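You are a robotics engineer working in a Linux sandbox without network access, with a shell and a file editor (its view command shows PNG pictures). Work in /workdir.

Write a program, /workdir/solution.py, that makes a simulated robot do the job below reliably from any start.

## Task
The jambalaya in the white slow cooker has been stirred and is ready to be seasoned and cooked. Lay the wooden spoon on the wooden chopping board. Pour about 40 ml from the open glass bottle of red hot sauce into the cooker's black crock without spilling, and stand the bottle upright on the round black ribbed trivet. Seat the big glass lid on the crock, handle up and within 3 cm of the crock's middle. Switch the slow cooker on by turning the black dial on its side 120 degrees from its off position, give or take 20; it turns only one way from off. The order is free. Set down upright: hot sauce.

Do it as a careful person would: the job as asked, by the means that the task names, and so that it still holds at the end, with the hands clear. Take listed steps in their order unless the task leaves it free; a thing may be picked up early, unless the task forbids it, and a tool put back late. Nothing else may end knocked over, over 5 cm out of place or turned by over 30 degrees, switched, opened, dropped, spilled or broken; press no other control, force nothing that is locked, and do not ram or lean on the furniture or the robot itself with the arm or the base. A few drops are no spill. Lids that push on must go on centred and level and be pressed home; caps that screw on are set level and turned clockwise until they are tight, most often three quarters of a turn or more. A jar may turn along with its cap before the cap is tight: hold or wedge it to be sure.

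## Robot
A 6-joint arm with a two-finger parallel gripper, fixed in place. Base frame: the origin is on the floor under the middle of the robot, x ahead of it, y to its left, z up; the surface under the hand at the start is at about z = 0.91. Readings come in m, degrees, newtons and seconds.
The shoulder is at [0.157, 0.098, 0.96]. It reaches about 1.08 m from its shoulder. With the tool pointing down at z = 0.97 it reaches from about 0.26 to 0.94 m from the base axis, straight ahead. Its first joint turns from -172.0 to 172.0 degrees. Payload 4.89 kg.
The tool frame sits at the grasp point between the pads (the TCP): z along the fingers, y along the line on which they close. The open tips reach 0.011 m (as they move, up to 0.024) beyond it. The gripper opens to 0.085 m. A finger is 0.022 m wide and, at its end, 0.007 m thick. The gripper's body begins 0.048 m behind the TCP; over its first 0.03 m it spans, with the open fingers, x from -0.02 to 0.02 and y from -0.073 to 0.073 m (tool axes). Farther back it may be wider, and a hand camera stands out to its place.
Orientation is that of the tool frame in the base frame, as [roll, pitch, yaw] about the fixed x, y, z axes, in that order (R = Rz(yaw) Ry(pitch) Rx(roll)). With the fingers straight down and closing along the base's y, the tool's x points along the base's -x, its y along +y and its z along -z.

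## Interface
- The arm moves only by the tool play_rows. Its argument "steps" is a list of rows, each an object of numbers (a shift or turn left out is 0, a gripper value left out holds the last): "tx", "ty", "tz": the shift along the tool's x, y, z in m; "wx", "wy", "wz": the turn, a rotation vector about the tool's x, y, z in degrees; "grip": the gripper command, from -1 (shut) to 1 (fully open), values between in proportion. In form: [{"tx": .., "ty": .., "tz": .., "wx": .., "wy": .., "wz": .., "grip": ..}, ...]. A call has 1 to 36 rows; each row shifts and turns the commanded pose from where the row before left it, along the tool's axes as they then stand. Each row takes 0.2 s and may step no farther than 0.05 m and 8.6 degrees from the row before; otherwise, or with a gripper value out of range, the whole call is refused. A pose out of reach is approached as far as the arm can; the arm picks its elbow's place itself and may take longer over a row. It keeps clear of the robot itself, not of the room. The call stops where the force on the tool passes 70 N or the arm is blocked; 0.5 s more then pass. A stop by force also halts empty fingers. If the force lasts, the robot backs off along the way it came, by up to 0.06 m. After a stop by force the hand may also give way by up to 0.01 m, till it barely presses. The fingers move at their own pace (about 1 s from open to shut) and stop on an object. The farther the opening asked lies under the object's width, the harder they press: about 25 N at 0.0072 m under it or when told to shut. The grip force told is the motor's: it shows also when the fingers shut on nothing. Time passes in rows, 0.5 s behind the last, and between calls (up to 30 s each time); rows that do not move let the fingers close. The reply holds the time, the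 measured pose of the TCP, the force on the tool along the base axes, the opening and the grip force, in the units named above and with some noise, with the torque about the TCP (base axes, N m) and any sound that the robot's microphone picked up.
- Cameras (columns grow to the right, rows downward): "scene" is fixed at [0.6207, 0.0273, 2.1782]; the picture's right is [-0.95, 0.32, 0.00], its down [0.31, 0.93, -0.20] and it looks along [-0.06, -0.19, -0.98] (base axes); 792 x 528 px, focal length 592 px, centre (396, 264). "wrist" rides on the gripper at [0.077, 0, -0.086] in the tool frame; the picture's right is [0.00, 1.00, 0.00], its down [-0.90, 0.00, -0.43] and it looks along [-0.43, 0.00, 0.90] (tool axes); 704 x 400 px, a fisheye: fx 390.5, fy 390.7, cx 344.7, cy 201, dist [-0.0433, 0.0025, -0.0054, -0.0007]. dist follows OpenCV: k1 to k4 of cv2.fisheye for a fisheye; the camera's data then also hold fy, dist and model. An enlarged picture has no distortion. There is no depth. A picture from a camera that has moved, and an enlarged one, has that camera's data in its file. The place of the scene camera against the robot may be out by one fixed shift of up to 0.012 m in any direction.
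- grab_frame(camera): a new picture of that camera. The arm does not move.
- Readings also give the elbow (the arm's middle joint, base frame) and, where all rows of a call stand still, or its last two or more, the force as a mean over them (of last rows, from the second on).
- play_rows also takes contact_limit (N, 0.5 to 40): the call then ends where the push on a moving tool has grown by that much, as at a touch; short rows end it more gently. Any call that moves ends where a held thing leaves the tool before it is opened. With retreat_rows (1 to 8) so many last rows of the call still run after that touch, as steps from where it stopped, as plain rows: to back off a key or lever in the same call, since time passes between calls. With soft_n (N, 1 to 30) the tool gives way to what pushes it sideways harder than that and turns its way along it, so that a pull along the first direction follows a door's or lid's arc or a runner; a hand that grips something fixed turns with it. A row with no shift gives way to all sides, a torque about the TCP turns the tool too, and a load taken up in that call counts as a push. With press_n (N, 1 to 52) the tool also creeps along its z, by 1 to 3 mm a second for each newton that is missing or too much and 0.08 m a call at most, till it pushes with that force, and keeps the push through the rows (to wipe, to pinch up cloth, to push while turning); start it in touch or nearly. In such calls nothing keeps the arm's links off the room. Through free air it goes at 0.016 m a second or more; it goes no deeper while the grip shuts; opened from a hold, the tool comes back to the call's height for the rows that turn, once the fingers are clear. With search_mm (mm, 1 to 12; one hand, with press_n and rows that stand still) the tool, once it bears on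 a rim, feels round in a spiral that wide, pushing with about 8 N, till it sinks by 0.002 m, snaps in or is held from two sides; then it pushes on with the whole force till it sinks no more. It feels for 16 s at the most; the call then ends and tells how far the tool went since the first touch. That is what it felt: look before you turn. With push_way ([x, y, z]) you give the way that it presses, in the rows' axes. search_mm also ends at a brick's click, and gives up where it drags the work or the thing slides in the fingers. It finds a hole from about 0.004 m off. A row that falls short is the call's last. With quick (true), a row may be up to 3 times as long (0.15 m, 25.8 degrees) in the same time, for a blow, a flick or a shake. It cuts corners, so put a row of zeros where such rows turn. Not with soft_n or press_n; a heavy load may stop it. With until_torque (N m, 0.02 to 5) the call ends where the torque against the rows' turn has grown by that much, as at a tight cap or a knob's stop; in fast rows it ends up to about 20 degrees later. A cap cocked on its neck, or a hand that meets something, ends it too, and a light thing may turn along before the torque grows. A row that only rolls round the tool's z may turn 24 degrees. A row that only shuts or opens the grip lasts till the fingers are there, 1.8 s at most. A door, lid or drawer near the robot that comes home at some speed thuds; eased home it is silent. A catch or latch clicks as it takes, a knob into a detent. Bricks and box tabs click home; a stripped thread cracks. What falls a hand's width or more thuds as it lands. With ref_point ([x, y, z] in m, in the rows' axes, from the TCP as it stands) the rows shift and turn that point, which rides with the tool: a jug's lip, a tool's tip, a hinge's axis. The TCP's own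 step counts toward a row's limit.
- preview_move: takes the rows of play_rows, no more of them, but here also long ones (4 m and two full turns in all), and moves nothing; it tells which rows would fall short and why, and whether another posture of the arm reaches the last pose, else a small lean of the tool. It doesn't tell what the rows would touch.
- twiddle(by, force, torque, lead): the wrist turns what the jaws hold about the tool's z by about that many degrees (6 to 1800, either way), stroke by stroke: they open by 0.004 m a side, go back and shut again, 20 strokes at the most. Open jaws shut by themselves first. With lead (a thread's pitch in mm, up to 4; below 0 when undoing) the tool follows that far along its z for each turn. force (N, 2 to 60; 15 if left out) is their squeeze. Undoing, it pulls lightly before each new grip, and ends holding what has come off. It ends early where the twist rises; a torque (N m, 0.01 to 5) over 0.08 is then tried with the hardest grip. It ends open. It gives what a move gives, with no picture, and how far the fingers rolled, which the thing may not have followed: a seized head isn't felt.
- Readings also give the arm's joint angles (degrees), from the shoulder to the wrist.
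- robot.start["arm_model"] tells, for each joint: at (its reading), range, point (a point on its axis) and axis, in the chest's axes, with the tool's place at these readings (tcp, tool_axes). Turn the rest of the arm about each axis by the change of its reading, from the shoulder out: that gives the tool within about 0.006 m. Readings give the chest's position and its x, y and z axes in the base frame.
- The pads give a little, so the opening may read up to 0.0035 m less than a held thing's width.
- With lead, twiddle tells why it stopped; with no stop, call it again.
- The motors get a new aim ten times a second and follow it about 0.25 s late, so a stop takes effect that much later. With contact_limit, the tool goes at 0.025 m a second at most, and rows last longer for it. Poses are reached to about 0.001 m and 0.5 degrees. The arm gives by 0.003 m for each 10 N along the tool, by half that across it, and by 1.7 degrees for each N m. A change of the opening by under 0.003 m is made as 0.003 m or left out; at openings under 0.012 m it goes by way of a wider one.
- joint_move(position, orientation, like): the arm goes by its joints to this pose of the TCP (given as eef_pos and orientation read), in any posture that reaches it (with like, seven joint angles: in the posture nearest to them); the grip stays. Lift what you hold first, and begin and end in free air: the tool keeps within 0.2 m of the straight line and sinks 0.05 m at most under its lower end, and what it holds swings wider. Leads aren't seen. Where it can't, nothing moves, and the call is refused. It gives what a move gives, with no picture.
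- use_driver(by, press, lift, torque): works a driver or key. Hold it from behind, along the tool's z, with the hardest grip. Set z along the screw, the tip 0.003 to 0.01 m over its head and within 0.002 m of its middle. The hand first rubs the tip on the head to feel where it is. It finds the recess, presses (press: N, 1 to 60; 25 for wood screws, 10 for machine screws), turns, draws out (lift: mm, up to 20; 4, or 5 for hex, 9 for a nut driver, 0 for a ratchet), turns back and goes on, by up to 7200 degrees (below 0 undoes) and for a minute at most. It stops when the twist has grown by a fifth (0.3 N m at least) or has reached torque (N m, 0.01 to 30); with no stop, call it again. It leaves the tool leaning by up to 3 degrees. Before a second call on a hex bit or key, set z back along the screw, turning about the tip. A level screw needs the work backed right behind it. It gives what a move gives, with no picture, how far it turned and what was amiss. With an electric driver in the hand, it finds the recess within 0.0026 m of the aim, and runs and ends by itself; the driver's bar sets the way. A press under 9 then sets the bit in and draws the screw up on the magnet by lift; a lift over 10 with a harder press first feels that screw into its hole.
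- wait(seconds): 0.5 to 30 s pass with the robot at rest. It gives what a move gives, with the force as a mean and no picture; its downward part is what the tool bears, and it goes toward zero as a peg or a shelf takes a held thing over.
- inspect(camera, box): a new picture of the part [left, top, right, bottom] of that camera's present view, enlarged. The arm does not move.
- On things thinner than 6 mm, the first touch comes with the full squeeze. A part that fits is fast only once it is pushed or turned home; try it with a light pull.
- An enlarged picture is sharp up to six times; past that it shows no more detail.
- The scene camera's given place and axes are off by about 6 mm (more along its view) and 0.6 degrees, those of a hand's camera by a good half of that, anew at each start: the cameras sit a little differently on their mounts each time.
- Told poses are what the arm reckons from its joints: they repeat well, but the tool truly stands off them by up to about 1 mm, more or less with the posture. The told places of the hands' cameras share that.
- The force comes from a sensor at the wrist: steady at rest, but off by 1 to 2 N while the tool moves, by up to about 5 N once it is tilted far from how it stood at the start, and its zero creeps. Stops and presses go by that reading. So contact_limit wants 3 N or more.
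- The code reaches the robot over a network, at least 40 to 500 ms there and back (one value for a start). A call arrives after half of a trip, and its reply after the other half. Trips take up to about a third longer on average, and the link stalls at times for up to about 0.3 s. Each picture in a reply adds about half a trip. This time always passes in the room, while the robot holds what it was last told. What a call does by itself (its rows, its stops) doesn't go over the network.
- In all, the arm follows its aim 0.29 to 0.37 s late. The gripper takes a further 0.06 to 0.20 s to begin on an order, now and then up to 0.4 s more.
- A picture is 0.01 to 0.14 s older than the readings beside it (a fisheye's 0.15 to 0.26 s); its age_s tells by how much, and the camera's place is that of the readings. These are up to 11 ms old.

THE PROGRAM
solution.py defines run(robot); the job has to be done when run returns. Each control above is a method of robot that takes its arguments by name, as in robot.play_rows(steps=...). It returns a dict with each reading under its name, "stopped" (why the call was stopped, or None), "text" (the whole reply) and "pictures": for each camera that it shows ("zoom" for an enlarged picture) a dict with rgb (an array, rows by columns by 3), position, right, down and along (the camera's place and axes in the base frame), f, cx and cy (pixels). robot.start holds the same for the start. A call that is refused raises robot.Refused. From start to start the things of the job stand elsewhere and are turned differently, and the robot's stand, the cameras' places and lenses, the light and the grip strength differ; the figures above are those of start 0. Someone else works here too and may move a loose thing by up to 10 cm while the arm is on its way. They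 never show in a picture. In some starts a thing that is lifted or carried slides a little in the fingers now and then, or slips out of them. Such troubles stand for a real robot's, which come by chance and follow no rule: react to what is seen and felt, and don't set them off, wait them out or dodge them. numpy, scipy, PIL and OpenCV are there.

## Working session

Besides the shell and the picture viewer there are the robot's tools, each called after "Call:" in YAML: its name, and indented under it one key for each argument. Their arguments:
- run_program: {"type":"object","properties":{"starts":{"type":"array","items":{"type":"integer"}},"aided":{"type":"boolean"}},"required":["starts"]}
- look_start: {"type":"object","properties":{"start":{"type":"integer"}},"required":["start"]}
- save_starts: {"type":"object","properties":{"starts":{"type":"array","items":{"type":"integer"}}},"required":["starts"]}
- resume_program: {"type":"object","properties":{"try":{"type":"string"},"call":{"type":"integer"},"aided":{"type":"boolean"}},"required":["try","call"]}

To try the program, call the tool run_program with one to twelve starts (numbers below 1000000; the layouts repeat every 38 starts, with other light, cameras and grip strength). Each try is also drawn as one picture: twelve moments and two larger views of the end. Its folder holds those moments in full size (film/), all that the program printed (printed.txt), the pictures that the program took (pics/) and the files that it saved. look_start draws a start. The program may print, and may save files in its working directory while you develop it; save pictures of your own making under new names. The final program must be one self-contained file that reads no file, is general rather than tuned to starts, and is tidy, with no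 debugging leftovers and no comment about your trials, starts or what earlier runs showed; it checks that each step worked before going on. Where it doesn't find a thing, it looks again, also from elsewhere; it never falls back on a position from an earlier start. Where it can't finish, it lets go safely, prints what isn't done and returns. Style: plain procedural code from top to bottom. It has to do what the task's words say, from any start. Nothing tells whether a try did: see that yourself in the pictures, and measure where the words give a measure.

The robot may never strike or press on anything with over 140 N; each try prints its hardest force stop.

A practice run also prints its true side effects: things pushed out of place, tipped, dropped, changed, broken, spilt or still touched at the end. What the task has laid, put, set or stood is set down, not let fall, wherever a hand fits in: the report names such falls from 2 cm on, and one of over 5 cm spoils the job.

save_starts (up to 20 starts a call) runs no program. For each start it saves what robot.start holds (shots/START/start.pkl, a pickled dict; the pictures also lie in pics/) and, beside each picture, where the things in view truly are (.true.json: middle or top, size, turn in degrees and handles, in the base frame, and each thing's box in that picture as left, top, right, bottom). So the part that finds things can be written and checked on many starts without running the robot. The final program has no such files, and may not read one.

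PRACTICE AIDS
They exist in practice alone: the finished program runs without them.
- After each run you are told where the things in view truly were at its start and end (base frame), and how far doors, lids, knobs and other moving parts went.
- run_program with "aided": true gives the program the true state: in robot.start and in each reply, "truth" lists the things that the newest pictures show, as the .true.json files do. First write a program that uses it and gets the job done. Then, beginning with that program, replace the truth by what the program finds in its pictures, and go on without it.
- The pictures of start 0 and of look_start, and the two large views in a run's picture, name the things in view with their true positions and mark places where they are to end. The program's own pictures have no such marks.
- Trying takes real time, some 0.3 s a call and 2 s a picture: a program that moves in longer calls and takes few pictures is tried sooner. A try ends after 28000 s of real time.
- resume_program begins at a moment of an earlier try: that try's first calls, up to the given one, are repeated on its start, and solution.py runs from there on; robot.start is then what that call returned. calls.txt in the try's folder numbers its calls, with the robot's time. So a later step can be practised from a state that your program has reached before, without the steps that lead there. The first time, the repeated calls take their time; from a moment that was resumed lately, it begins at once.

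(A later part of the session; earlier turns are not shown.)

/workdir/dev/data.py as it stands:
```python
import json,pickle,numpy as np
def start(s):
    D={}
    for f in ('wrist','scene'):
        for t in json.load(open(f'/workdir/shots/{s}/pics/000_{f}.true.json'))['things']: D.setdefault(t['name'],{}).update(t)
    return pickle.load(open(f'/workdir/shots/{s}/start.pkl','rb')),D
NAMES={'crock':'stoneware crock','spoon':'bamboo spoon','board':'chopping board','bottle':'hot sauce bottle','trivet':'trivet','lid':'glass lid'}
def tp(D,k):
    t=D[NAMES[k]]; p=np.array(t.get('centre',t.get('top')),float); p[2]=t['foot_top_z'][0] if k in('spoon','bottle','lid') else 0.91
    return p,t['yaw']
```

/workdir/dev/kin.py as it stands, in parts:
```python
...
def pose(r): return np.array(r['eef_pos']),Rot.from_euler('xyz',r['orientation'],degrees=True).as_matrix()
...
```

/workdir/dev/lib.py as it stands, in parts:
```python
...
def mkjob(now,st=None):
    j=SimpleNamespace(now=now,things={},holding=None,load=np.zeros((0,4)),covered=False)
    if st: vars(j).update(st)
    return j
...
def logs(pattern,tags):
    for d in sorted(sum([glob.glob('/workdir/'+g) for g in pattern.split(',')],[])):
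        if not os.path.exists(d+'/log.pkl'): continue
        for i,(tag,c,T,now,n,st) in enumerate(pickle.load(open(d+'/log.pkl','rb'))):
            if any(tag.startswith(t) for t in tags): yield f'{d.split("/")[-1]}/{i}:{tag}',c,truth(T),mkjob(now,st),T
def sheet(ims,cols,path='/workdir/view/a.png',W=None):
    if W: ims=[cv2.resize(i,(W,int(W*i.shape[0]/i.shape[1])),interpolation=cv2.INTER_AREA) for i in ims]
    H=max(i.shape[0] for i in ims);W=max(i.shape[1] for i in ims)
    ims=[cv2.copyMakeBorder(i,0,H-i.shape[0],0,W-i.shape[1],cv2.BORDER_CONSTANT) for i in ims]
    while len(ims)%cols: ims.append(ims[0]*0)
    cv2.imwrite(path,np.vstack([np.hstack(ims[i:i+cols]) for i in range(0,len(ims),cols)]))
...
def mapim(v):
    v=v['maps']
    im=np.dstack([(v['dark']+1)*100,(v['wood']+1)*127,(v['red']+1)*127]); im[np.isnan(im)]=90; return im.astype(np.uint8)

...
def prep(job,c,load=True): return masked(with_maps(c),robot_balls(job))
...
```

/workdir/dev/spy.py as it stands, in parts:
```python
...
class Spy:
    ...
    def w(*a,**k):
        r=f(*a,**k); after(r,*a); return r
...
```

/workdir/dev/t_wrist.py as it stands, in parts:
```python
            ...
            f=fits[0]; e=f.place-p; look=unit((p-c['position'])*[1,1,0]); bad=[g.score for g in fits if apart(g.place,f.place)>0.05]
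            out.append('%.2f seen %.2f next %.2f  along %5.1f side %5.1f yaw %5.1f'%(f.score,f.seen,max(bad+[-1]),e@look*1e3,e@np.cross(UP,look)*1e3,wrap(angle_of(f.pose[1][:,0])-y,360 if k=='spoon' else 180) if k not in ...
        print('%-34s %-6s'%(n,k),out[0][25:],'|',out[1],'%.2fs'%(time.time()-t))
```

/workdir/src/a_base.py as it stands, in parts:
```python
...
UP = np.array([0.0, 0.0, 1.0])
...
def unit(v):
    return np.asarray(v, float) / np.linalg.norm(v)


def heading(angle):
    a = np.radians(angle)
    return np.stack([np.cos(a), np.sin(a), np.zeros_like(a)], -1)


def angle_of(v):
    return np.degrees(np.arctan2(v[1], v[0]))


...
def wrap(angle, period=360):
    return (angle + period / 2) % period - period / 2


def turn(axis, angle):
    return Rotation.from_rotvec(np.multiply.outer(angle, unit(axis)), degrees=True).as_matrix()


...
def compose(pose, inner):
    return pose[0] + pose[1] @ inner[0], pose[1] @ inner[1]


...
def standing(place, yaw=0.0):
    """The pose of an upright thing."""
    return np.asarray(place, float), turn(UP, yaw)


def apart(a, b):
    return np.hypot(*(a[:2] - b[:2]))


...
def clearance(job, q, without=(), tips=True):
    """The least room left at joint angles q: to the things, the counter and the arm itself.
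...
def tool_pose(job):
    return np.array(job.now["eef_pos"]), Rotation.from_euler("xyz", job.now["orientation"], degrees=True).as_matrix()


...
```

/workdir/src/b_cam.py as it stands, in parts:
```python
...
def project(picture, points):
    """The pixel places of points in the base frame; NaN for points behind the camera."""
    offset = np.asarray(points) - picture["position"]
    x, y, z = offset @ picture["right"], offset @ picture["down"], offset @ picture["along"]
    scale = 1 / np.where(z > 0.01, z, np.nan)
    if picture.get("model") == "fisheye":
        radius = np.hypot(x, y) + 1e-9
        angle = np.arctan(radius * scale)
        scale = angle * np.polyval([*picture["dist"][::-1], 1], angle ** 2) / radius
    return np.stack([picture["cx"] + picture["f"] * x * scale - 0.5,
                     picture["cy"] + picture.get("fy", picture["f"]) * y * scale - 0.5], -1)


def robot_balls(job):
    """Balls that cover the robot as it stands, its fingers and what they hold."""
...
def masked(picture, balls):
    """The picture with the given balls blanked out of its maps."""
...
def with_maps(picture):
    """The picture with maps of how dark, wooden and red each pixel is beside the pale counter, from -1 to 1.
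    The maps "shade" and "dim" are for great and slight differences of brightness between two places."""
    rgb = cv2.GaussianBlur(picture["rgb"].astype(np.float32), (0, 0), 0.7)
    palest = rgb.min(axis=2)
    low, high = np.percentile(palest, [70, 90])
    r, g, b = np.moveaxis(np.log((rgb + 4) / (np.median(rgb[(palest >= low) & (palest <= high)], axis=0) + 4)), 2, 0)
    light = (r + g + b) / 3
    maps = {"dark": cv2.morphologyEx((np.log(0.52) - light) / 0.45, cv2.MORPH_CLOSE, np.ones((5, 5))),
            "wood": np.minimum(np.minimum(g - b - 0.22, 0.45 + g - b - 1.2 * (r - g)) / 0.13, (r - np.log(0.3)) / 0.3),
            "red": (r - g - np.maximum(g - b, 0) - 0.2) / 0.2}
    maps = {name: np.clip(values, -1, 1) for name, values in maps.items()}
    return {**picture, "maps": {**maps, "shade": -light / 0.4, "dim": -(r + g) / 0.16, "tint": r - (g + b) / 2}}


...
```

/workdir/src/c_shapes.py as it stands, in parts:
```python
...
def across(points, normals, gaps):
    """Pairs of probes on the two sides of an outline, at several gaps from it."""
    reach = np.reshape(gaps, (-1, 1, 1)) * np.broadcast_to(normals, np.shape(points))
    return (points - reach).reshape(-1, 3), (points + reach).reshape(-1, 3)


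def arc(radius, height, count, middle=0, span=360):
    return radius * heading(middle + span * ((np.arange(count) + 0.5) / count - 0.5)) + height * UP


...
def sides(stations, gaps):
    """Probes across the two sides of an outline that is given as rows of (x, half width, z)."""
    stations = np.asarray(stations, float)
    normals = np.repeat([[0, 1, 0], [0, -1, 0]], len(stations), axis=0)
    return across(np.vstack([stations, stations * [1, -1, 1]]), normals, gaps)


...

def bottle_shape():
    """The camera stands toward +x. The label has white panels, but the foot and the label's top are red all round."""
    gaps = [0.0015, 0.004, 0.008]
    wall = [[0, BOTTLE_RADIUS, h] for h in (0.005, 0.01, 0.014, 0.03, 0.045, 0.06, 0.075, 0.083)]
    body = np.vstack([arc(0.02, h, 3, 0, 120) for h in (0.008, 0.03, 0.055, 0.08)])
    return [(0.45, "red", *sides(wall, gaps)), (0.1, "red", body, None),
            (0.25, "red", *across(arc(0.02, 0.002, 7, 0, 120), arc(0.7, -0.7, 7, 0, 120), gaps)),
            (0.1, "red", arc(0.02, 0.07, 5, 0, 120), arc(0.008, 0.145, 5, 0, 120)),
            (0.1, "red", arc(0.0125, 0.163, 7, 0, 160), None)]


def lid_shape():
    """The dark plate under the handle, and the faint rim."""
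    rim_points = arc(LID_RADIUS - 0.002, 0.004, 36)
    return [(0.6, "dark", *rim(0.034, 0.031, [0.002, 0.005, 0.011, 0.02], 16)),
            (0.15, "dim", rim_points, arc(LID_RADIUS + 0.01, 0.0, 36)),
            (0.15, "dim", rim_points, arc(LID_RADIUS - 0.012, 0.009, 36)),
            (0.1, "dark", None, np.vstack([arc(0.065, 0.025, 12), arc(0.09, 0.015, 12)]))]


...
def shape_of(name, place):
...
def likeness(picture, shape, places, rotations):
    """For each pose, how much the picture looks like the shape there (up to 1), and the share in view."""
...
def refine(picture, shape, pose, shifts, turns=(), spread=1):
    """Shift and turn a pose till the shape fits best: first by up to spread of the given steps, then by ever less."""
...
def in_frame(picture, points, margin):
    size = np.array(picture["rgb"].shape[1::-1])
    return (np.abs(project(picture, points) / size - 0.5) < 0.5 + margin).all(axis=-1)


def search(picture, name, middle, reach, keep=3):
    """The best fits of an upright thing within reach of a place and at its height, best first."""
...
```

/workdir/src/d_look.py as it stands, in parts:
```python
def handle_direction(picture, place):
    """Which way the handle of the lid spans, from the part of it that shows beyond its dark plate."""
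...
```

```bash
cd /workdir; python - <<'E'
p='src/b_cam.py'; s=open(p).read()
s=s.replace('''    palest = rgb.min(axis=2)
    low, high = np.percentile(palest, [70, 90])
    r, g, b = np.moveaxis(np.log((rgb + 4) / (np.median(rgb[(palest >= low) & (palest <= high)], axis=0) + 4)), 2, 0)
''','''    paleness = 2 * rgb.min(axis=2) - rgb.max(axis=2)
    pale = np.median(rgb[paleness >= 0.65 * np.percentile(paleness.clip(0), 97)], axis=0)
    r, g, b = np.moveaxis(np.log((rgb + 4) / (pale + 4)), 2, 0)
''')
open(p,'w').write(s)
E
cd dev; cat > t_crop.py <<'E'
from lib import *
pat,k=sys.argv[1:3]; ims=[]; S=int(os.environ.get('S',70))
for n,c,T,job,_ in logs(pat,sys.argv[3:]):
    if 'scene' in n or k not in T: continue
    c={**c,"position":c["position"]+tool_pose(job)[1]@job.mount}; p=T[k][0].copy(); 
    if not in_frame(c,p,-0.1): continue
    v=prep(job,c); fits=search(v,k,p,0.16); f=fits[0]
    u=project(c,p+UP*{'bottle':0.08,'lid':0.03}.get(k,0)).astype(int)
    im=np.hstack([np.pad(x,((S,S),(S,S),(0,0)))[u[1]:u[1]+2*S,u[0]+S//2*(k=='bottle'):u[0]+2*S-S//2*(k=='bottle')] for x in (c['rgb'][...,::-1],mapim(v))])
    im=cv2.resize(im,(260,int(260*im.shape[0]/im.shape[1])))
    terms=[likeness(v,[(1,*t[1:])],f.place[None],f.pose[1][None])[0][0] for t in shape_of(k,p)]
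    e=f.place-p; look=unit((p-c['position'])*[1,1,0])
    print(n.ljust(36),'%.2f next %.2f along %5.1f side %5.1f'%(f.score,max([g.score for g in fits if apart(g.place,f.place)>0.05]+[-1]),e@look*1e3,e@np.cross(UP,look)*1e3),np.round(terms,2))
    cv2.putText(im,f'{n.split("start")[1].split(":")[0]} {f.score:.2f}',(4,16),0,0.55,(0,255,255),2); ims.append(im)
sheet(ims,7)
E
S=110 python t_crop.py 'runs/015*,runs/016*' bottle find_bottle take_bottle
```

```text
015_start3/29:find_bottle:wrist      0.62 next 0.28 along   2.5 side   1.0 [0.61 0.67 0.63 0.6  0.62]
015_start3/30:take_bottle:wrist      0.64 next 0.48 along  -7.2 side  -0.5 [0.72 0.5  0.52 0.61 0.78]
015_start3/37:find_bottle:wrist      0.63 next 0.06 along   2.3 side   1.0 [0.47 1.   0.57 0.88 0.84]
016_start10/20:find_bottle:wrist     0.58 next 0.24 along   2.8 side  -0.5 [0.6  0.35 0.68 0.24 0.76]
016_start10/21:take_bottle:wrist     0.55 next 0.28 along  -6.7 side  -0.4 [ 0.7  -0.14  0.56  0.23  0.86]
016_start10/28:find_bottle:wrist     0.55 next 0.05 along   2.8 side  -0.6 [0.51 0.66 0.62 0.38 0.67]
016_start4/28:find_bottle:wrist      0.55 next 0.15 along   3.3 side   0.7 [0.48 0.6  0.61 0.48 0.78]
016_start4/29:take_bottle:wrist      0.51 next 0.24 along  -8.4 side   0.9 [ 0.67 -0.09  0.45  0.1   0.91]
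016_start4/38:find_bottle:wrist      0.46 next 0.05 along   2.8 side   1.1 [0.42 0.42 0.52 0.18 0.81]
016_start6/32:find_bottle:wrist      0.56 next -1.00 along   0.3 side  -0.3 [0.49 0.67 0.58 0.61 0.72]
016_start6/33:take_bottle:wrist      0.75 next 0.19 along  -3.3 side  -0.5 [0.78 0.38 0.89 0.53 0.82]
016_start6/40:find_bottle:wrist      0.53 next 0.08 along  -0.7 side   0.1 [0.55 0.53 0.47 0.41 0.71]
016_start7/28:find_bottle:wrist      0.61 next 0.12 along   4.4 side   0.5 [0.67 0.32 0.6  0.43 0.8 ]
016_start7/29:take_bottle:wrist      0.49 next 0.18 along -11.3 side   1.5 [ 0.64 -0.13  0.35  0.57  0.78]
016_start7/44:find_bottle:wrist      0.42 next -0.01 along   5.7 side   1.1 [0.29 0.67 0.47 0.31 0.72]
016_start7/52:find_bottle:wrist      0.45 next -1.00 along   5.3 side   1.4 [0.37 0.66 0.53 0.3  0.58]
016_start7/53:find_bottle:wrist      0.43 next 0.03 along   5.8 side   0.6 [0.33 0.66 0.46 0.26 0.77]
016_start7/59:find_bottle:wrist      0.55 next 0.00 along   7.9 side  -2.9 [0.5  0.97 0.5  0.53 0.49]
016_start7/60:find_bottle:wrist      0.31 next 0.17 along  32.0 side  -1.0 [0.27 0.4  0.   0.11 0.76]
016_start7/66:find_bottle:wrist      0.45 next -1.00 along   5.9 side   1.7 [0.37 0.67 0.47 0.29 0.74]
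016_start7/67:find_bottle:wrist      0.43 next 0.07 along   5.5 side   0.6 [0.34 0.67 0.47 0.27 0.69]
016_start7/78:find_bottle:wrist      0.47 next -1.00 along   5.4 side   1.2 [0.38 0.65 0.53 0.32 0.67]
016_start7/79:find_bottle:wrist      0.59 next -1.00 along   6.2 side   0.5 [0.55 0.7  0.47 0.76 0.81]
016_start8/30:find_bottle:wrist      0.84 next 0.18 along   6.2 side   1.6 [0.81 1.   0.78 0.99 0.81]
016_start8/31:take_bottle:wrist      0.74 next 0.32 along   4.4 side   1.1 [ 0.75  1.    0.98  0.97 -0.36]
016_start8/38:find_bottle:wrist      0.76 next -1.00 along   6.0 side   2.4 [0.71 1.   0.67 1.   0.72]
016_start9/29:find_bottle:wrist      0.80 next 0.09 along   5.0 side  -0.1 [0.81 1.   0.66 0.94 0.77]
016_start9/30:take_bottle:wrist      0.77 next 0.27 along   4.3 side   1.1 [ 0.79  1.    0.93  0.99 -0.22]
016_start9/36:find_bottle:wrist      0.55 next 0.10 along   7.7 side   1.6 [0.38 0.99 0.42 0.9  0.84]
```

View /workdir/view/a.png

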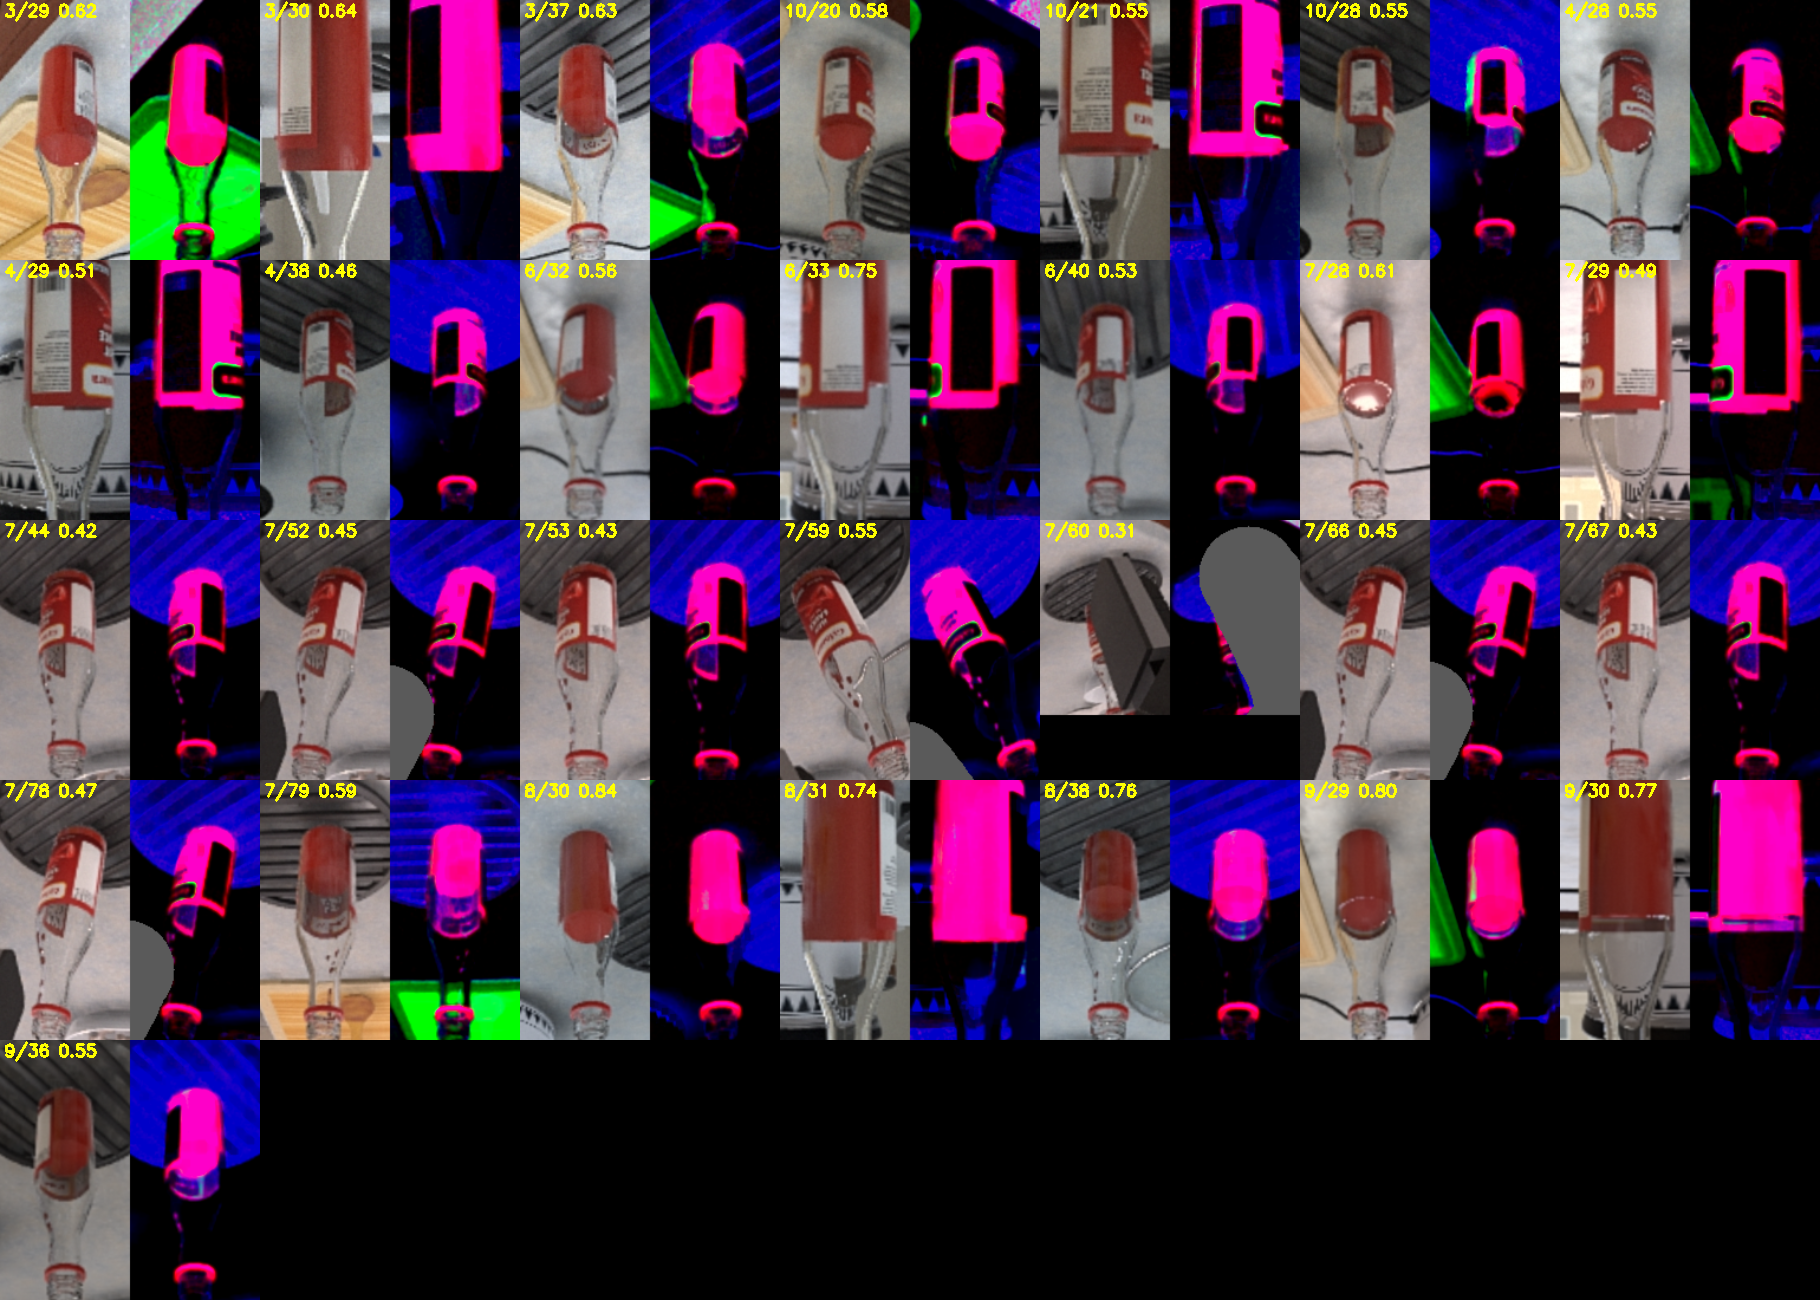

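```bash
cd /workdir; python - <<'E'
p='src/b_cam.py'; s=open(p).read()
s=s.replace('''    maps = {name: np.clip(values, -1, 1) for name, values in maps.items()}
''','''    maps = {name: np.clip(values, -1, 1) for name, values in maps.items()}
    maps["red"][ndimage.binary_erosion(ndimage.binary_fill_holes(maps["red"] > 0))] = 1  # A label's print counts as red.
''')
open(p,'w').write(s)
E
cd dev; cat > t_botopt.py <<'E'
from lib import *
import lib
D=[]
for n,c,T,job,_ in logs('runs/015*,runs/016*',['find_bottle','take_bottle']):
    c={**c,"position":c["position"]+tool_pose(job)[1]@job.mount}; p=T['bottle'][0].copy()
    if not in_frame(c,p,-0.1) or '7/60' in n or ('start7' in n and int(n.split('/')[1].split(':')[0]) in(52,53,66,67,78)): continue
    D.append((n,prep(job,c),p))
def shape(R=0.0225,foot=0.002,fr=0.02,ring=0.163,rr=0.0125,w=(0.45,0.1,0.25,0.1,0.1),hs=(0.005, 0.01, 0.014, 0.03, 0.045, 0.06, 0.075, 0.083)):
    gaps = [0.0015, 0.004, 0.008]
    wall = [[0, R, h] for h in hs]
    body = np.vstack([arc(0.02, h, 3, 0, 120) for h in (0.008, 0.03, 0.055, 0.08)])
    return [(w[0], "red", *sides(wall, gaps)), (w[1], "red", body, None),
            (w[2], "red", *across(arc(fr, foot, 7, 0, 120), arc(0.7, -0.7, 7, 0, 120), gaps)),
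            (w[3], "red", arc(0.02, 0.07, 5, 0, 120), arc(0.008, 0.145, 5, 0, 120)),
            (w[4], "red", arc(rr, ring, 7, 0, 160), None)]
def ev(**k):
    S=shape(**k); out=[]
    for n,v,p in D:
        a=angle_of(v['position']-p); f=max([refine(v,S,standing(p+heading(a)*d,a),0.005*heading(a+np.array([0,90]))) for d in(-0.01,0,0.01)],key=lambda f:f.score); e=f.place-p
        out.append(('take' in n,f.score,-e@heading(a)*1e3))
    o=np.array(out); s=''
    for t in(0,1): x=o[o[:,0]==t]; s+=' | score min %.2f mean %.2f along %5.1f sd %.1f'%(x[:,1].min(),x[:,1].mean(),x[:,2].mean(),x[:,2].std())
    print(str(k).ljust(90),s)
ev()
for foot in(0.003,0.004,0.005): ev(foot=foot)
for R in(0.0205,0.0215,0.0235): ev(R=R,foot=0.004)
for ring in(0.161,0.162,0.164,0.165,0.166): ev(ring=ring,foot=0.004,R=0.0215)
ev(foot=0.004,R=0.0215,w=(0.3,0.1,0.3,0.1,0.2))
ev(foot=0.004,R=0.0215,w=(0.3,0.1,0.3,0.1,0.2),hs=(0.009, 0.014, 0.03, 0.045, 0.06, 0.075))
E
python t_botopt.py
```

```text
{}                                                                                          | score min 0.43 mean 0.63 along   3.8 sd 2.4 | score min 0.65 mean 0.75 along  -1.6 sd 5.4
{'foot': 0.003}                                                                             | score min 0.40 mean 0.62 along   4.0 sd 2.7 | score min 0.68 mean 0.76 along  -2.3 sd 5.2
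{'foot': 0.004}                                                                             | score min 0.41 mean 0.60 along   2.9 sd 3.6 | score min 0.70 mean 0.76 along  -3.1 sd 4.7
{'foot': 0.005}                                                                             | score min 0.42 mean 0.59 along   2.5 sd 3.7 | score min 0.70 mean 0.77 along  -4.6 sd 3.3
{'R': 0.0205, 'foot': 0.004}                                                                | score min 0.33 mean 0.58 along   3.2 sd 3.6 | score min 0.66 mean 0.75 along  -5.4 sd 4.0
{'R': 0.0215, 'foot': 0.004}                                                                | score min 0.38 mean 0.60 along   3.1 sd 3.9 | score min 0.69 mean 0.77 along  -3.5 sd 4.6
{'R': 0.0235, 'foot': 0.004}                                                                | score min 0.43 mean 0.59 along   3.4 sd 3.5 | score min 0.68 mean 0.74 along  -2.5 sd 4.8
{'ring': 0.161, 'foot': 0.004, 'R': 0.0215}                                                 | score min 0.38 mean 0.56 along  -0.7 sd 5.1 | score min 0.60 mean 0.72 along  -2.8 sd 3.1
{'ring': 0.162, 'foot': 0.004, 'R': 0.0215}                                                 | score min 0.38 mean 0.57 along   2.9 sd 5.6 | score min 0.64 mean 0.75 along  -5.1 sd 5.0
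{'ring': 0.164, 'foot': 0.004, 'R': 0.0215}                                                 | score min 0.39 mean 0.63 along   2.5 sd 2.4 | score min 0.73 mean 0.81 along  -5.6 sd 1.0
{'ring': 0.165, 'foot': 0.004, 'R': 0.0215}                                                 | score min 0.45 mean 0.68 along   0.7 sd 2.7 | score min 0.74 mean 0.83 along  -3.7 sd 0.9
{'ring': 0.166, 'foot': 0.004, 'R': 0.0215}                                                 | score min 0.50 mean 0.71 along  -0.8 sd 2.0 | score min 0.74 mean 0.85 along  -2.6 sd 1.2
{'foot': 0.004, 'R': 0.0215, 'w': (0.3, 0.1, 0.3, 0.1, 0.2)}                                | score min 0.42 mean 0.62 along   4.8 sd 2.6 | score min 0.65 mean 0.76 along  -8.8 sd 1.7
{'foot': 0.004, 'R': 0.0215, 'w': (0.3, 0.1, 0.3, 0.1, 0.2), 'hs': (0.009, 0.014, 0.03, 0.045, 0.06, 0.075)}  | score min 0.42 mean 0.62 along   4.7 sd 2.4 | score min 0.65 mean 0.77 along  -8.8 sd 1.8
```

```bash
cd /workdir/dev; python - <<'E'
s=open('t_botopt.py').read(); s=s[:s.index('ev()\n')]
s+='''for ring in(0.166,0.167,0.168):
  for foot in(0.002,0.003,0.004): ev(ring=ring,foot=foot,R=0.022)
for rr in(0.0115,0.0135): ev(ring=0.167,foot=0.003,R=0.022,rr=rr)
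ev(ring=0.167,foot=0.003,R=0.022,w=(0.4,0.1,0.25,0.1,0.15))
ev(ring=0.166,foot=0.003,R=0.022,w=(0.4,0.1,0.25,0.1,0.15))
'''
open('t_botopt.py','w').write(s)
E
python t_botopt.py; python t_crop.py 'runs/015*,runs/016*' lid find_lid take_lid
```

```text
{'ring': 0.166, 'foot': 0.002, 'R': 0.022}                                                  | score min 0.54 mean 0.73 along   0.4 sd 2.6 | score min 0.74 mean 0.83 along  -0.4 sd 1.0
{'ring': 0.166, 'foot': 0.003, 'R': 0.022}                                                  | score min 0.53 mean 0.73 along  -0.4 sd 2.1 | score min 0.75 mean 0.84 along  -1.1 sd 1.0
{'ring': 0.166, 'foot': 0.004, 'R': 0.022}                                                  | score min 0.52 mean 0.72 along  -0.8 sd 2.0 | score min 0.75 mean 0.85 along  -2.5 sd 1.3
{'ring': 0.167, 'foot': 0.002, 'R': 0.022}                                                  | score min 0.55 mean 0.74 along  -0.3 sd 2.1 | score min 0.74 mean 0.84 along   1.4 sd 1.1
{'ring': 0.167, 'foot': 0.003, 'R': 0.022}                                                  | score min 0.56 mean 0.74 along  -1.0 sd 2.2 | score min 0.74 mean 0.85 along  -0.2 sd 1.3
{'ring': 0.167, 'foot': 0.004, 'R': 0.022}                                                  | score min 0.56 mean 0.74 along  -1.7 sd 2.1 | score min 0.75 mean 0.85 along  -1.9 sd 1.4
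{'ring': 0.168, 'foot': 0.002, 'R': 0.022}                                                  | score min 0.56 mean 0.74 along  -0.7 sd 2.3 | score min 0.74 mean 0.85 along   2.3 sd 1.4
{'ring': 0.168, 'foot': 0.003, 'R': 0.022}                                                  | score min 0.57 mean 0.74 along  -1.6 sd 2.3 | score min 0.74 mean 0.84 along   0.5 sd 1.4
{'ring': 0.168, 'foot': 0.004, 'R': 0.022}                                                  | score min 0.58 mean 0.75 along  -2.2 sd 2.2 | score min 0.74 mean 0.84 along  -0.8 sd 1.4
{'ring': 0.167, 'foot': 0.003, 'R': 0.022, 'rr': 0.0115}                                    | score min 0.57 mean 0.74 along  -1.5 sd 2.3 | score min 0.75 mean 0.85 along  -0.5 sd 1.3
{'ring': 0.167, 'foot': 0.003, 'R': 0.022, 'rr': 0.0135}                                    | score min 0.53 mean 0.72 along  -0.6 sd 2.1 | score min 0.73 mean 0.84 along   0.1 sd 1.2
{'ring': 0.167, 'foot': 0.003, 'R': 0.022, 'w': (0.4, 0.1, 0.25, 0.1, 0.15)}                | score min 0.59 mean 0.76 along  -1.0 sd 2.1 | score min 0.76 mean 0.86 along  -0.2 sd 1.4
{'ring': 0.166, 'foot': 0.003, 'R': 0.022, 'w': (0.4, 0.1, 0.25, 0.1, 0.15)}                | score min 0.56 mean 0.75 along  -0.3 sd 2.1 | score min 0.76 mean 0.85 along  -1.3 sd 0.9
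015_start3/38:find_lid:wrist         0.56 next 0.22 along  -2.2 side  -0.3 [0.57 0.68 0.24 0.76]
015_start3/39:take_lid:wrist         0.69 next 0.24 along  -1.9 side  -0.5 [ 0.86  0.68 -0.22  0.92]
016_start10/29:find_lid:wrist        0.62 next 0.27 along   3.4 side   0.3 [0.56 0.94 0.55 0.68]
016_start10/30:take_lid:wrist        0.61 next 0.22 along  -1.0 side   1.2 [0.66 0.67 0.12 0.88]
016_start4/39:find_lid:wrist         0.66 next 0.16 along   3.9 side   3.0 [0.66 0.91 0.36 0.73]
016_start4/40:take_lid:wrist         0.70 next 0.17 along   0.5 side   2.4 [0.79 0.74 0.16 0.86]
016_start6/41:find_lid:wrist         0.58 next 0.17 along  -4.6 side   0.7 [ 0.68  0.73 -0.14  0.84]
016_start6/42:take_lid:wrist         0.64 next 0.17 along  -3.9 side  -2.7 [0.69 0.85 0.06 0.86]
016_start7/80:find_lid:wrist         0.55 next 0.18 along   0.5 side   0.7 [0.55 0.8  0.15 0.75]
016_start7/81:take_lid:wrist         0.60 next 0.21 along  -4.1 side   2.4 [0.62 0.67 0.18 0.94]
016_start8/39:find_lid:wrist         0.56 next 0.15 along  10.9 side   4.7 [0.51 0.82 0.34 0.75]
016_start8/40:take_lid:wrist         0.62 next 0.15 along  -1.1 side   1.4 [0.7  0.57 0.08 0.93]
016_start8/41:find_lid:wrist         0.57 next 0.22 along   8.7 side   3.7 [0.6  0.65 0.3  0.66]
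016_start8/42:find_lid:wrist         0.54 next 0.17 along  11.9 side   2.9 [0.51 0.75 0.29 0.76]
016_start8/43:take_lid:wrist         0.60 next 0.20 along  -1.7 side   3.1 [0.66 0.65 0.09 0.87]
016_start9/37:find_lid:wrist         0.54 next 0.15 along   6.7 side   1.3 [0.5  0.86 0.31 0.65]
016_start9/38:take_lid:wrist         0.64 next 0.20 along  -1.1 side   1.5 [0.69 0.63 0.18 0.92]
```

View /workdir/view/a.png

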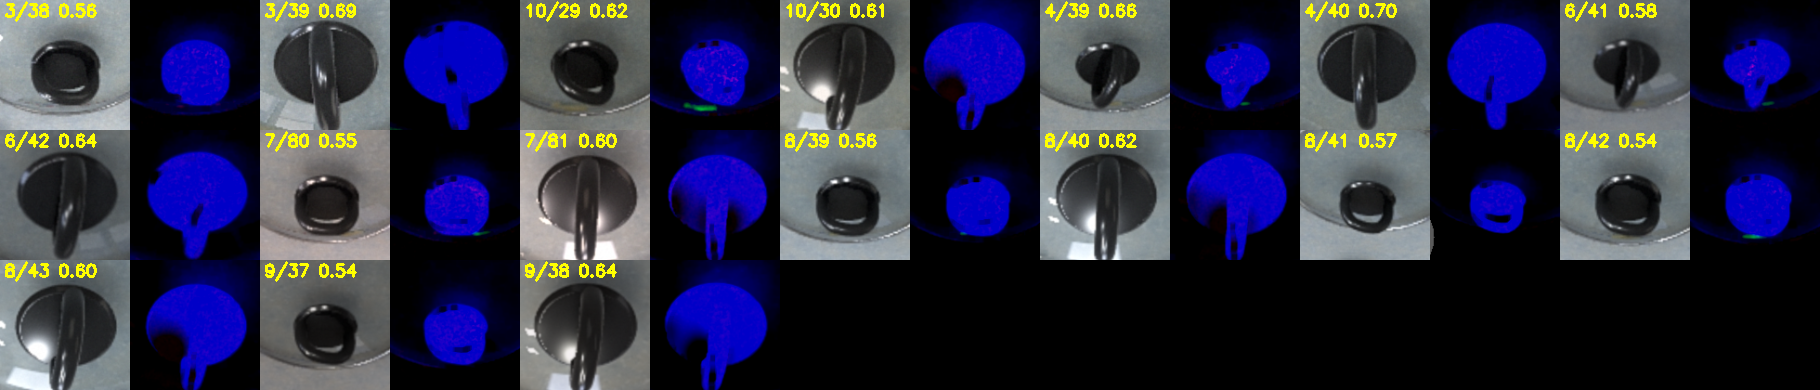

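```bash
cd /workdir; python - <<'E'
p='src/c_shapes.py'; s=open(p).read()
old=s[s.index('def bottle_shape'):s.index('def lid_shape')]
new='''def bottle_shape():
    """The camera stands toward +x. The body is red from foot to label, and the clear neck wears a red ring."""
    gaps = [0.0015, 0.004, 0.008]
    wall = [[0, 0.022, h] for h in (0.005, 0.01, 0.014, 0.03, 0.045, 0.06, 0.075, 0.083)]
    body = np.vstack([arc(0.02, h, 3, 0, 120) for h in (0.008, 0.03, 0.055, 0.08)])
    return [(0.4, "red", *sides(wall, gaps)), (0.1, "red", body, None),
            (0.25, "red", *across(arc(0.02, 0.003, 7, 0, 120), arc(0.7, -0.7, 7, 0, 120), gaps)),
            (0.1, "red", arc(0.02, 0.07, 5, 0, 120), arc(0.008, 0.145, 5, 0, 120)),
            (0.15, "red", arc(0.0125, 0.167, 7, 0, 160), None)]


'''
open(p,'w').write(s.replace(old,new))
E
cd dev; cat > t_slide.py <<'E'
from lib import *
for d in sorted(sum([glob.glob('/workdir/'+g) for g in sys.argv[1].split(',')],[])):
    if not os.path.exists(d+'/calls.pkl'): continue
    C=pickle.load(open(d+'/calls.pkl','rb')); print(d.split('/')[-1]); last=None
    for n,w,now,T in C:
        k='spoon' if 'lay_spoon' in w else 'bottle' if 'season' in w else 'lid' if 'cover' in w else None
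        if not k or now['gripper_force']<5 or k not in T or now['opening']<0.003: last=None; continue
        tcp,R=tool_pose(SimpleNamespace(now=now)); t=T[k]; rel=R.T@(np.array(t['centre'])-tcp)
        if last is None: last=(k,rel,now['opening'],now['time_s']); rel0=rel; print('   grip',k,'t',now['time_s'],'force',now['gripper_force'],(rel*1e3).round(1)); continue
        if np.linalg.norm(rel-last[1])>0.002 or abs(now['opening']-last[2])>0.001:
            print('       ',n,w[:36].ljust(36),'t+%.0f'%(now['time_s']-last[3]),((rel-rel0)*1e3).round(1),'tilt',t.get('tilt'),'open',now['opening']); last=(k,rel,now['opening'],last[3])
E
python t_slide.py 'runs/015*,runs/016*'; cat > t_handle.py <<'E'
from lib import *
for n,c,T,job,_ in logs(sys.argv[1],['find_lid','take_lid']):
    c=with_maps({**c,"position":c["position"]+tool_pose(job)[1]@job.mount}); f=search(masked(c,robot_balls(job)),'lid',T['lid'][0],0.05)[0]
    print(n,wrap(handle_direction(c,f.place)-T['lid'][1],180))
E
python t_handle.py 'runs/015*,runs/016*'
```

```text
015_start3
   grip spoon t 24.3 force 37.1 [-14.9   0.   15. ]
   grip spoon t 176.6 force 36.9 [-17.5  -0.2  14.1]
   grip bottle t 232.4 force 36.2 [-5.7 -0.1 -5.6]
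   grip lid t 350.4 force 37.0 [ 7.9  0.3 26.4]
015_start4
016_start10
   grip spoon t 28.3 force 42.0 [-16.9   0.7  13.7]
        37 play_rows travel<find<lay_spoon      t+44 [ 1.2 -0.5 -2.1] tilt 90 open 0.0064
   grip spoon t 109.8 force 41.7 [-13.7   0.4  13.9]
        57 play_rows take<lay_spoon             t+4 [0.4 0.6 1.9] tilt 5 open 0.0255
   grip bottle t 181.0 force 40.6 [-6.9 -0.5 -4.4]
        89 play_rows travel<find<pour<season    t+12 [ 2.4  1.1 -0.2] tilt 26 open 0.044
        115 play_rows travel<find<season         t+80 [4.5 0.6 1.3] tilt 25 open 0.044
        118 play_rows travel<put<season          t+88 [9.  1.  2.4] tilt 8 open 0.044
   grip lid t 306.4 force 41.9 [ 6.1  0.  27.5]
        138 play_rows travel<find<cover          t+12 [ 1.5 -0.2  4. ] tilt 1 open 0.0123
        142 play_rows travel<put<cover           t+22 [3.2 1.  6.7] tilt 0 open 0.0123
016_start4
   grip spoon t 25.1 force 38.5 [-16.6   0.1  14.9]
   grip spoon t 184.7 force 38.6 [-23.3  -0.3  14.5]
   grip bottle t 255.3 force 38.1 [-11.9   0.4   2.8]
   grip lid t 388.6 force 38.4 [ 7.5  0.1 26.5]
016_start6
   grip spoon t 23.8 force 23.3 [-18.7  -0.5  18.2]
        46 play_rows travel<find<lay_spoon      t+61 [ 0.3  0.2 -0.5] tilt 28 open 0.0237
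        52 play_rows travel<find<lay_spoon      t+74 [0.4 0.1 0.6] tilt 90 open 0.0065
   grip spoon t 140.5 force 24.7 [-20.   -0.5  13.8]
   grip spoon t 210.0 force 23.7 [18.6 -0.8 17.4]
   grip bottle t 283.2 force 23.8 [-8.7 -0.4 -0.5]
        146 wait gauge<pour<season               t+28 [-0.3 -1.  -1.9] tilt 74 open 0.0452
        162 play_rows travel<find<season         t+71 [ 1.5  0.4 -1.3] tilt 29 open 0.0445
   grip lid t 391.2 force 24.0 [11.  -0.5 24.7]
        189 play_rows travel<put<cover           t+19 [-0.8 -0.5  4.1] tilt 2 open 0.0125
016_start7
   grip spoon t 23.5 force 43.9 [-17.4  -0.3  13.5]
        59 play_rows travel<find<lay_spoon      t+91 [-0.4 -0.4 -0.3] tilt 22 open 0.0242
        65 play_rows travel<find<lay_spoon      t+105 [-0.4 -0.6 -2.8] tilt 90 open 0.0062
   grip spoon t 174.5 force 44.3 [-17.1  -0.6  14.5]
   grip bottle t 235.1 force 42.5 [-12.7  -0.4   4.2]
        114 play_rows take<season                t+4 [10.8  0.7  5.9] tilt 0 open 0.0445
        175 play_rows tip<pour<season            t+113 [14.6  0.1  5.3] tilt 5 open 0.0445
   grip lid t 592.7 force 43.6 [ 6.5 -0.  25.7]
        304 play_rows take<cover                 t+4 [ 5.5 -0.9 19.1] tilt 0 open 0.0129
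016_start8
   grip spoon t 23.9 force 40.5 [-12.4  -0.2  15.2]
   grip spoon t 201.0 force 41.0 [-11.3   0.8  14.7]
   grip bottle t 267.9 force 40.8 [-5.2 -0.4 -7.3]
   grip lid t 408.2 force 40.7 [ 9.5  0.8 26. ]
        190 play_rows travel<find<cover          t+11 [ 1.8 -0.2  4.6] tilt 1 open 0.0123
        193 play_rows travel<put<cover           t+17 [ 3.3 -0.9  7.5] tilt 0 open 0.0123
016_start9
   grip spoon t 24.8 force 36.5 [-12.8  -0.   13.9]
   grip spoon t 182.9 force 36.2 [-13.1  -0.4  13.2]
   grip bottle t 248.8 force 34.7 [-5.2  0.3 -8.4]
   grip lid t 342.6 force 35.6 [ 6.7  0.2 26.1]
015_start3/38:find_lid:wrist -10.0
015_start3/39:take_lid:wrist 2.0
016_start10/29:find_lid:wrist 13.0
016_start10/30:take_lid:wrist 11.0
016_start4/39:find_lid:wrist -2.0
016_start4/40:take_lid:wrist 8.0
016_start6/41:find_lid:wrist 9.0
016_start6/42:take_lid:wrist 15.0
016_start7/80:find_lid:wrist 0.0
016_start7/81:take_lid:wrist 8.0
016_start8/39:find_lid:wrist 8.0
016_start8/40:take_lid:wrist 14.0
016_start8/41:find_lid:wrist 6.0
016_start8/42:find_lid:wrist 4.0
016_start8/43:take_lid:wrist 4.0
016_start9/37:find_lid:wrist 13.0
016_start9/38:take_lid:wrist 11.0
```

```bash
cd /workdir/dev; python - <<'E'
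from lib import *
for s,rng in ((8,range(72,76)),(4,range(65,69))):
    C=pickle.load(open(f'/workdir/runs/016_start{s}/calls.pkl','rb'))
    for n,w,now,T in C:
        if n in rng:
            q=np.delete(now['joint angles'],2); j=mkjob(now); print(n,w,now['eef_pos'],q,'%.3f'%clearance(j,q),[ (k,v) for k,v in now.items() if 'reach' in k])
E
sed -n 72,76p ../runs/016_start8/calls.txt
```

```text
72 play_rows travel<find<lay_spoon [-0.0141, 0.4048, 1.2121] [ 81.3 -12.7  91.   78.   90.   34.6] 0.058 [('out of reach, approached as far as the arm can', "row 10 (row 10: the arm would meet the robot's body; short by 0.017 m and 2.0 degrees)")]
73 play_rows travel<put_back [0.4485, 0.3844, 1.2131] [30.5  5.9 73.5 79.5 90.1 12.1] 0.106 []
74 play_rows travel<put_back [0.728, -0.1475, 1.2138] [-23.8  27.6  44.8  72.6  89.9 -13. ] 0.109 []
75 play_rows travel<put_back [0.7196, -0.245, 1.2134] [-31.2  31.6  38.5  70.1  90.3 -16.8] 0.088 []
65 play_rows travel<find<lay_spoon [-0.0145, 0.4037, 1.2135] [ 81.3 -13.   91.   78.   89.8  34.2] 0.058 [('out of reach, approached as far as the arm can', "row 10 (row 10: the arm would meet the robot's body; short by 0.016 m and 2.0 degrees)")]
66 play_rows travel<put_back [0.4323, 0.4141, 1.2141] [34.2  7.5 71.5 79.1 90.1 14.1] 0.115 []
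67 play_rows travel<put_back [0.7655, -0.0713, 1.2157] [-16.7  32.1  37.6  70.4  90.   -9.1] 0.085 []
68 play_rows travel<put_back [0.7652, -0.2456, 1.215] [-29.7  41.7  21.1  63.5  89.6 -15. ] 0.030 []
72 149.0 s play_rows
73 157.0 s play_rows
74 165.0 s play_rows
75 167.0 s play_rows
76 172.4 s play_rows
```

```bash
cd /workdir/dev; cat > t_held.py <<'E'
from lib import *
def held_shape():
    gaps=[0.0006,0.0015,0.004]
    return [(0.5,"red",*across(arc(0.0205,0.004,9,0,150),-UP,gaps)),(0.5,"red",*sides([[0.004,0.0205,h] for h in (0.007,0.010,0.013)],gaps))]
ims=[]
for n,c,T,job,TT in logs(sys.argv[1],sys.argv[2:]):
    c=with_maps({**c,"position":c["position"]+tool_pose(job)[1]@job.mount}); tool=tool_pose(job)
    place,rot=compose(tool,job.grip); toward=rot.T@(c['position']-place); R=rot@turn(UP,angle_of(toward))
    f=refine(c,held_shape(),(place,R),[0.002*R[:,2],0.003*R[:,0],0.0005*R[:,1]],spread=6)
    d=R.T@(f.place-place); tc=R.T@(np.array(TT['bottle']['centre'])-place)-[0,0,0.091]
    print(n.ljust(42),'%.2f'%f.score,'foot shift',(d*1e3).round(1),'true centre shift',(tc*1e3).round(1),'true tilt',TT['bottle']['tilt'],'model %.1f'%np.degrees(np.arccos(rot[2,2])))
    im=c['rgb'][...,::-1].copy()
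    for w,m,a,b in held_shape():
        for u in project(c,f.place+((a+b)/2)@R.T): cv2.circle(im,tuple(np.round(u).astype(int)),1,(0,255,0))
    ims.append(im[:,200:500])
sheet(ims,7)
E
python t_held.py 'runs/015*,runs/016*' find_trivet+bottle find_crock+bottle
```

```text
015_start3/31:find_crock+bottle:wrist      0.55 foot shift [ 9.5 -0.6  5.1] true centre shift [ 1.6 -0.7  0.5] true tilt 17 model 17.4
015_start3/36:find_trivet+bottle:wrist     0.75 foot shift [ 9.5 -1.   4.6] true centre shift [ 2.6 -0.3  0.5] true tilt 18 model 18.0
016_start10/22:find_crock+bottle:wrist     0.74 foot shift [4.5 1.5 2.1] true centre shift [ 1.4  1.  -1.3] true tilt 26 model 29.7
016_start10/27:find_trivet+bottle:wrist    0.71 foot shift [ 0.7  0.7 -1.6] true centre shift [ 1.5  0.8 -3.5] true tilt 25 model 29.9
016_start4/30:find_crock+bottle:wrist      0.82 foot shift [1.1 0.8 4.7] true centre shift [-8.9  0.7  0.6] true tilt 30 model 30.1
016_start4/37:find_trivet+bottle:wrist     0.82 foot shift [-7.4 -0.6  0.1] true centre shift [-8.   0.1  0.6] true tilt 30 model 30.3
016_start6/34:find_crock+bottle:wrist      0.87 foot shift [4.9 1.  4.1] true centre shift [-3.2  1.   0.1] true tilt 29 model 29.4
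016_start6/39:find_trivet+bottle:wrist     0.74 foot shift [4.  0.5 2.5] true centre shift [-1.6  0.5  0.1] true tilt 29 model 29.6
016_start7/30:find_crock+bottle:wrist      0.86 foot shift [-0.9  0.8 -5.2] true centre shift [ -9.7   0.8 -11.1] true tilt 30 model 30.2
016_start7/43:find_trivet+bottle:wrist     0.49 foot shift [-2.7  0.8  2.4] true centre shift [ -7.4  -0.1 -14.6] true tilt 26 model 30.2
016_start8/32:find_crock+bottle:wrist      0.84 foot shift [10.1 -0.9  2.6] true centre shift [ 4.5 -0.4  0. ] true tilt 30 model 30.3
016_start8/37:find_trivet+bottle:wrist     0.68 foot shift [10.  -0.8  3. ] true centre shift [ 4.6  0.1 -0.1] true tilt 30 model 29.9
016_start9/31:find_crock+bottle:wrist      0.86 foot shift [10.9  0.3  5.3] true centre shift [3.6 1.  0.8] true tilt 30 model 29.9
016_start9/35:find_trivet+bottle:wrist     0.63 foot shift [9.  0.4 3.8] true centre shift [3.9 0.6 0.5] true tilt 30 model 30.1
```

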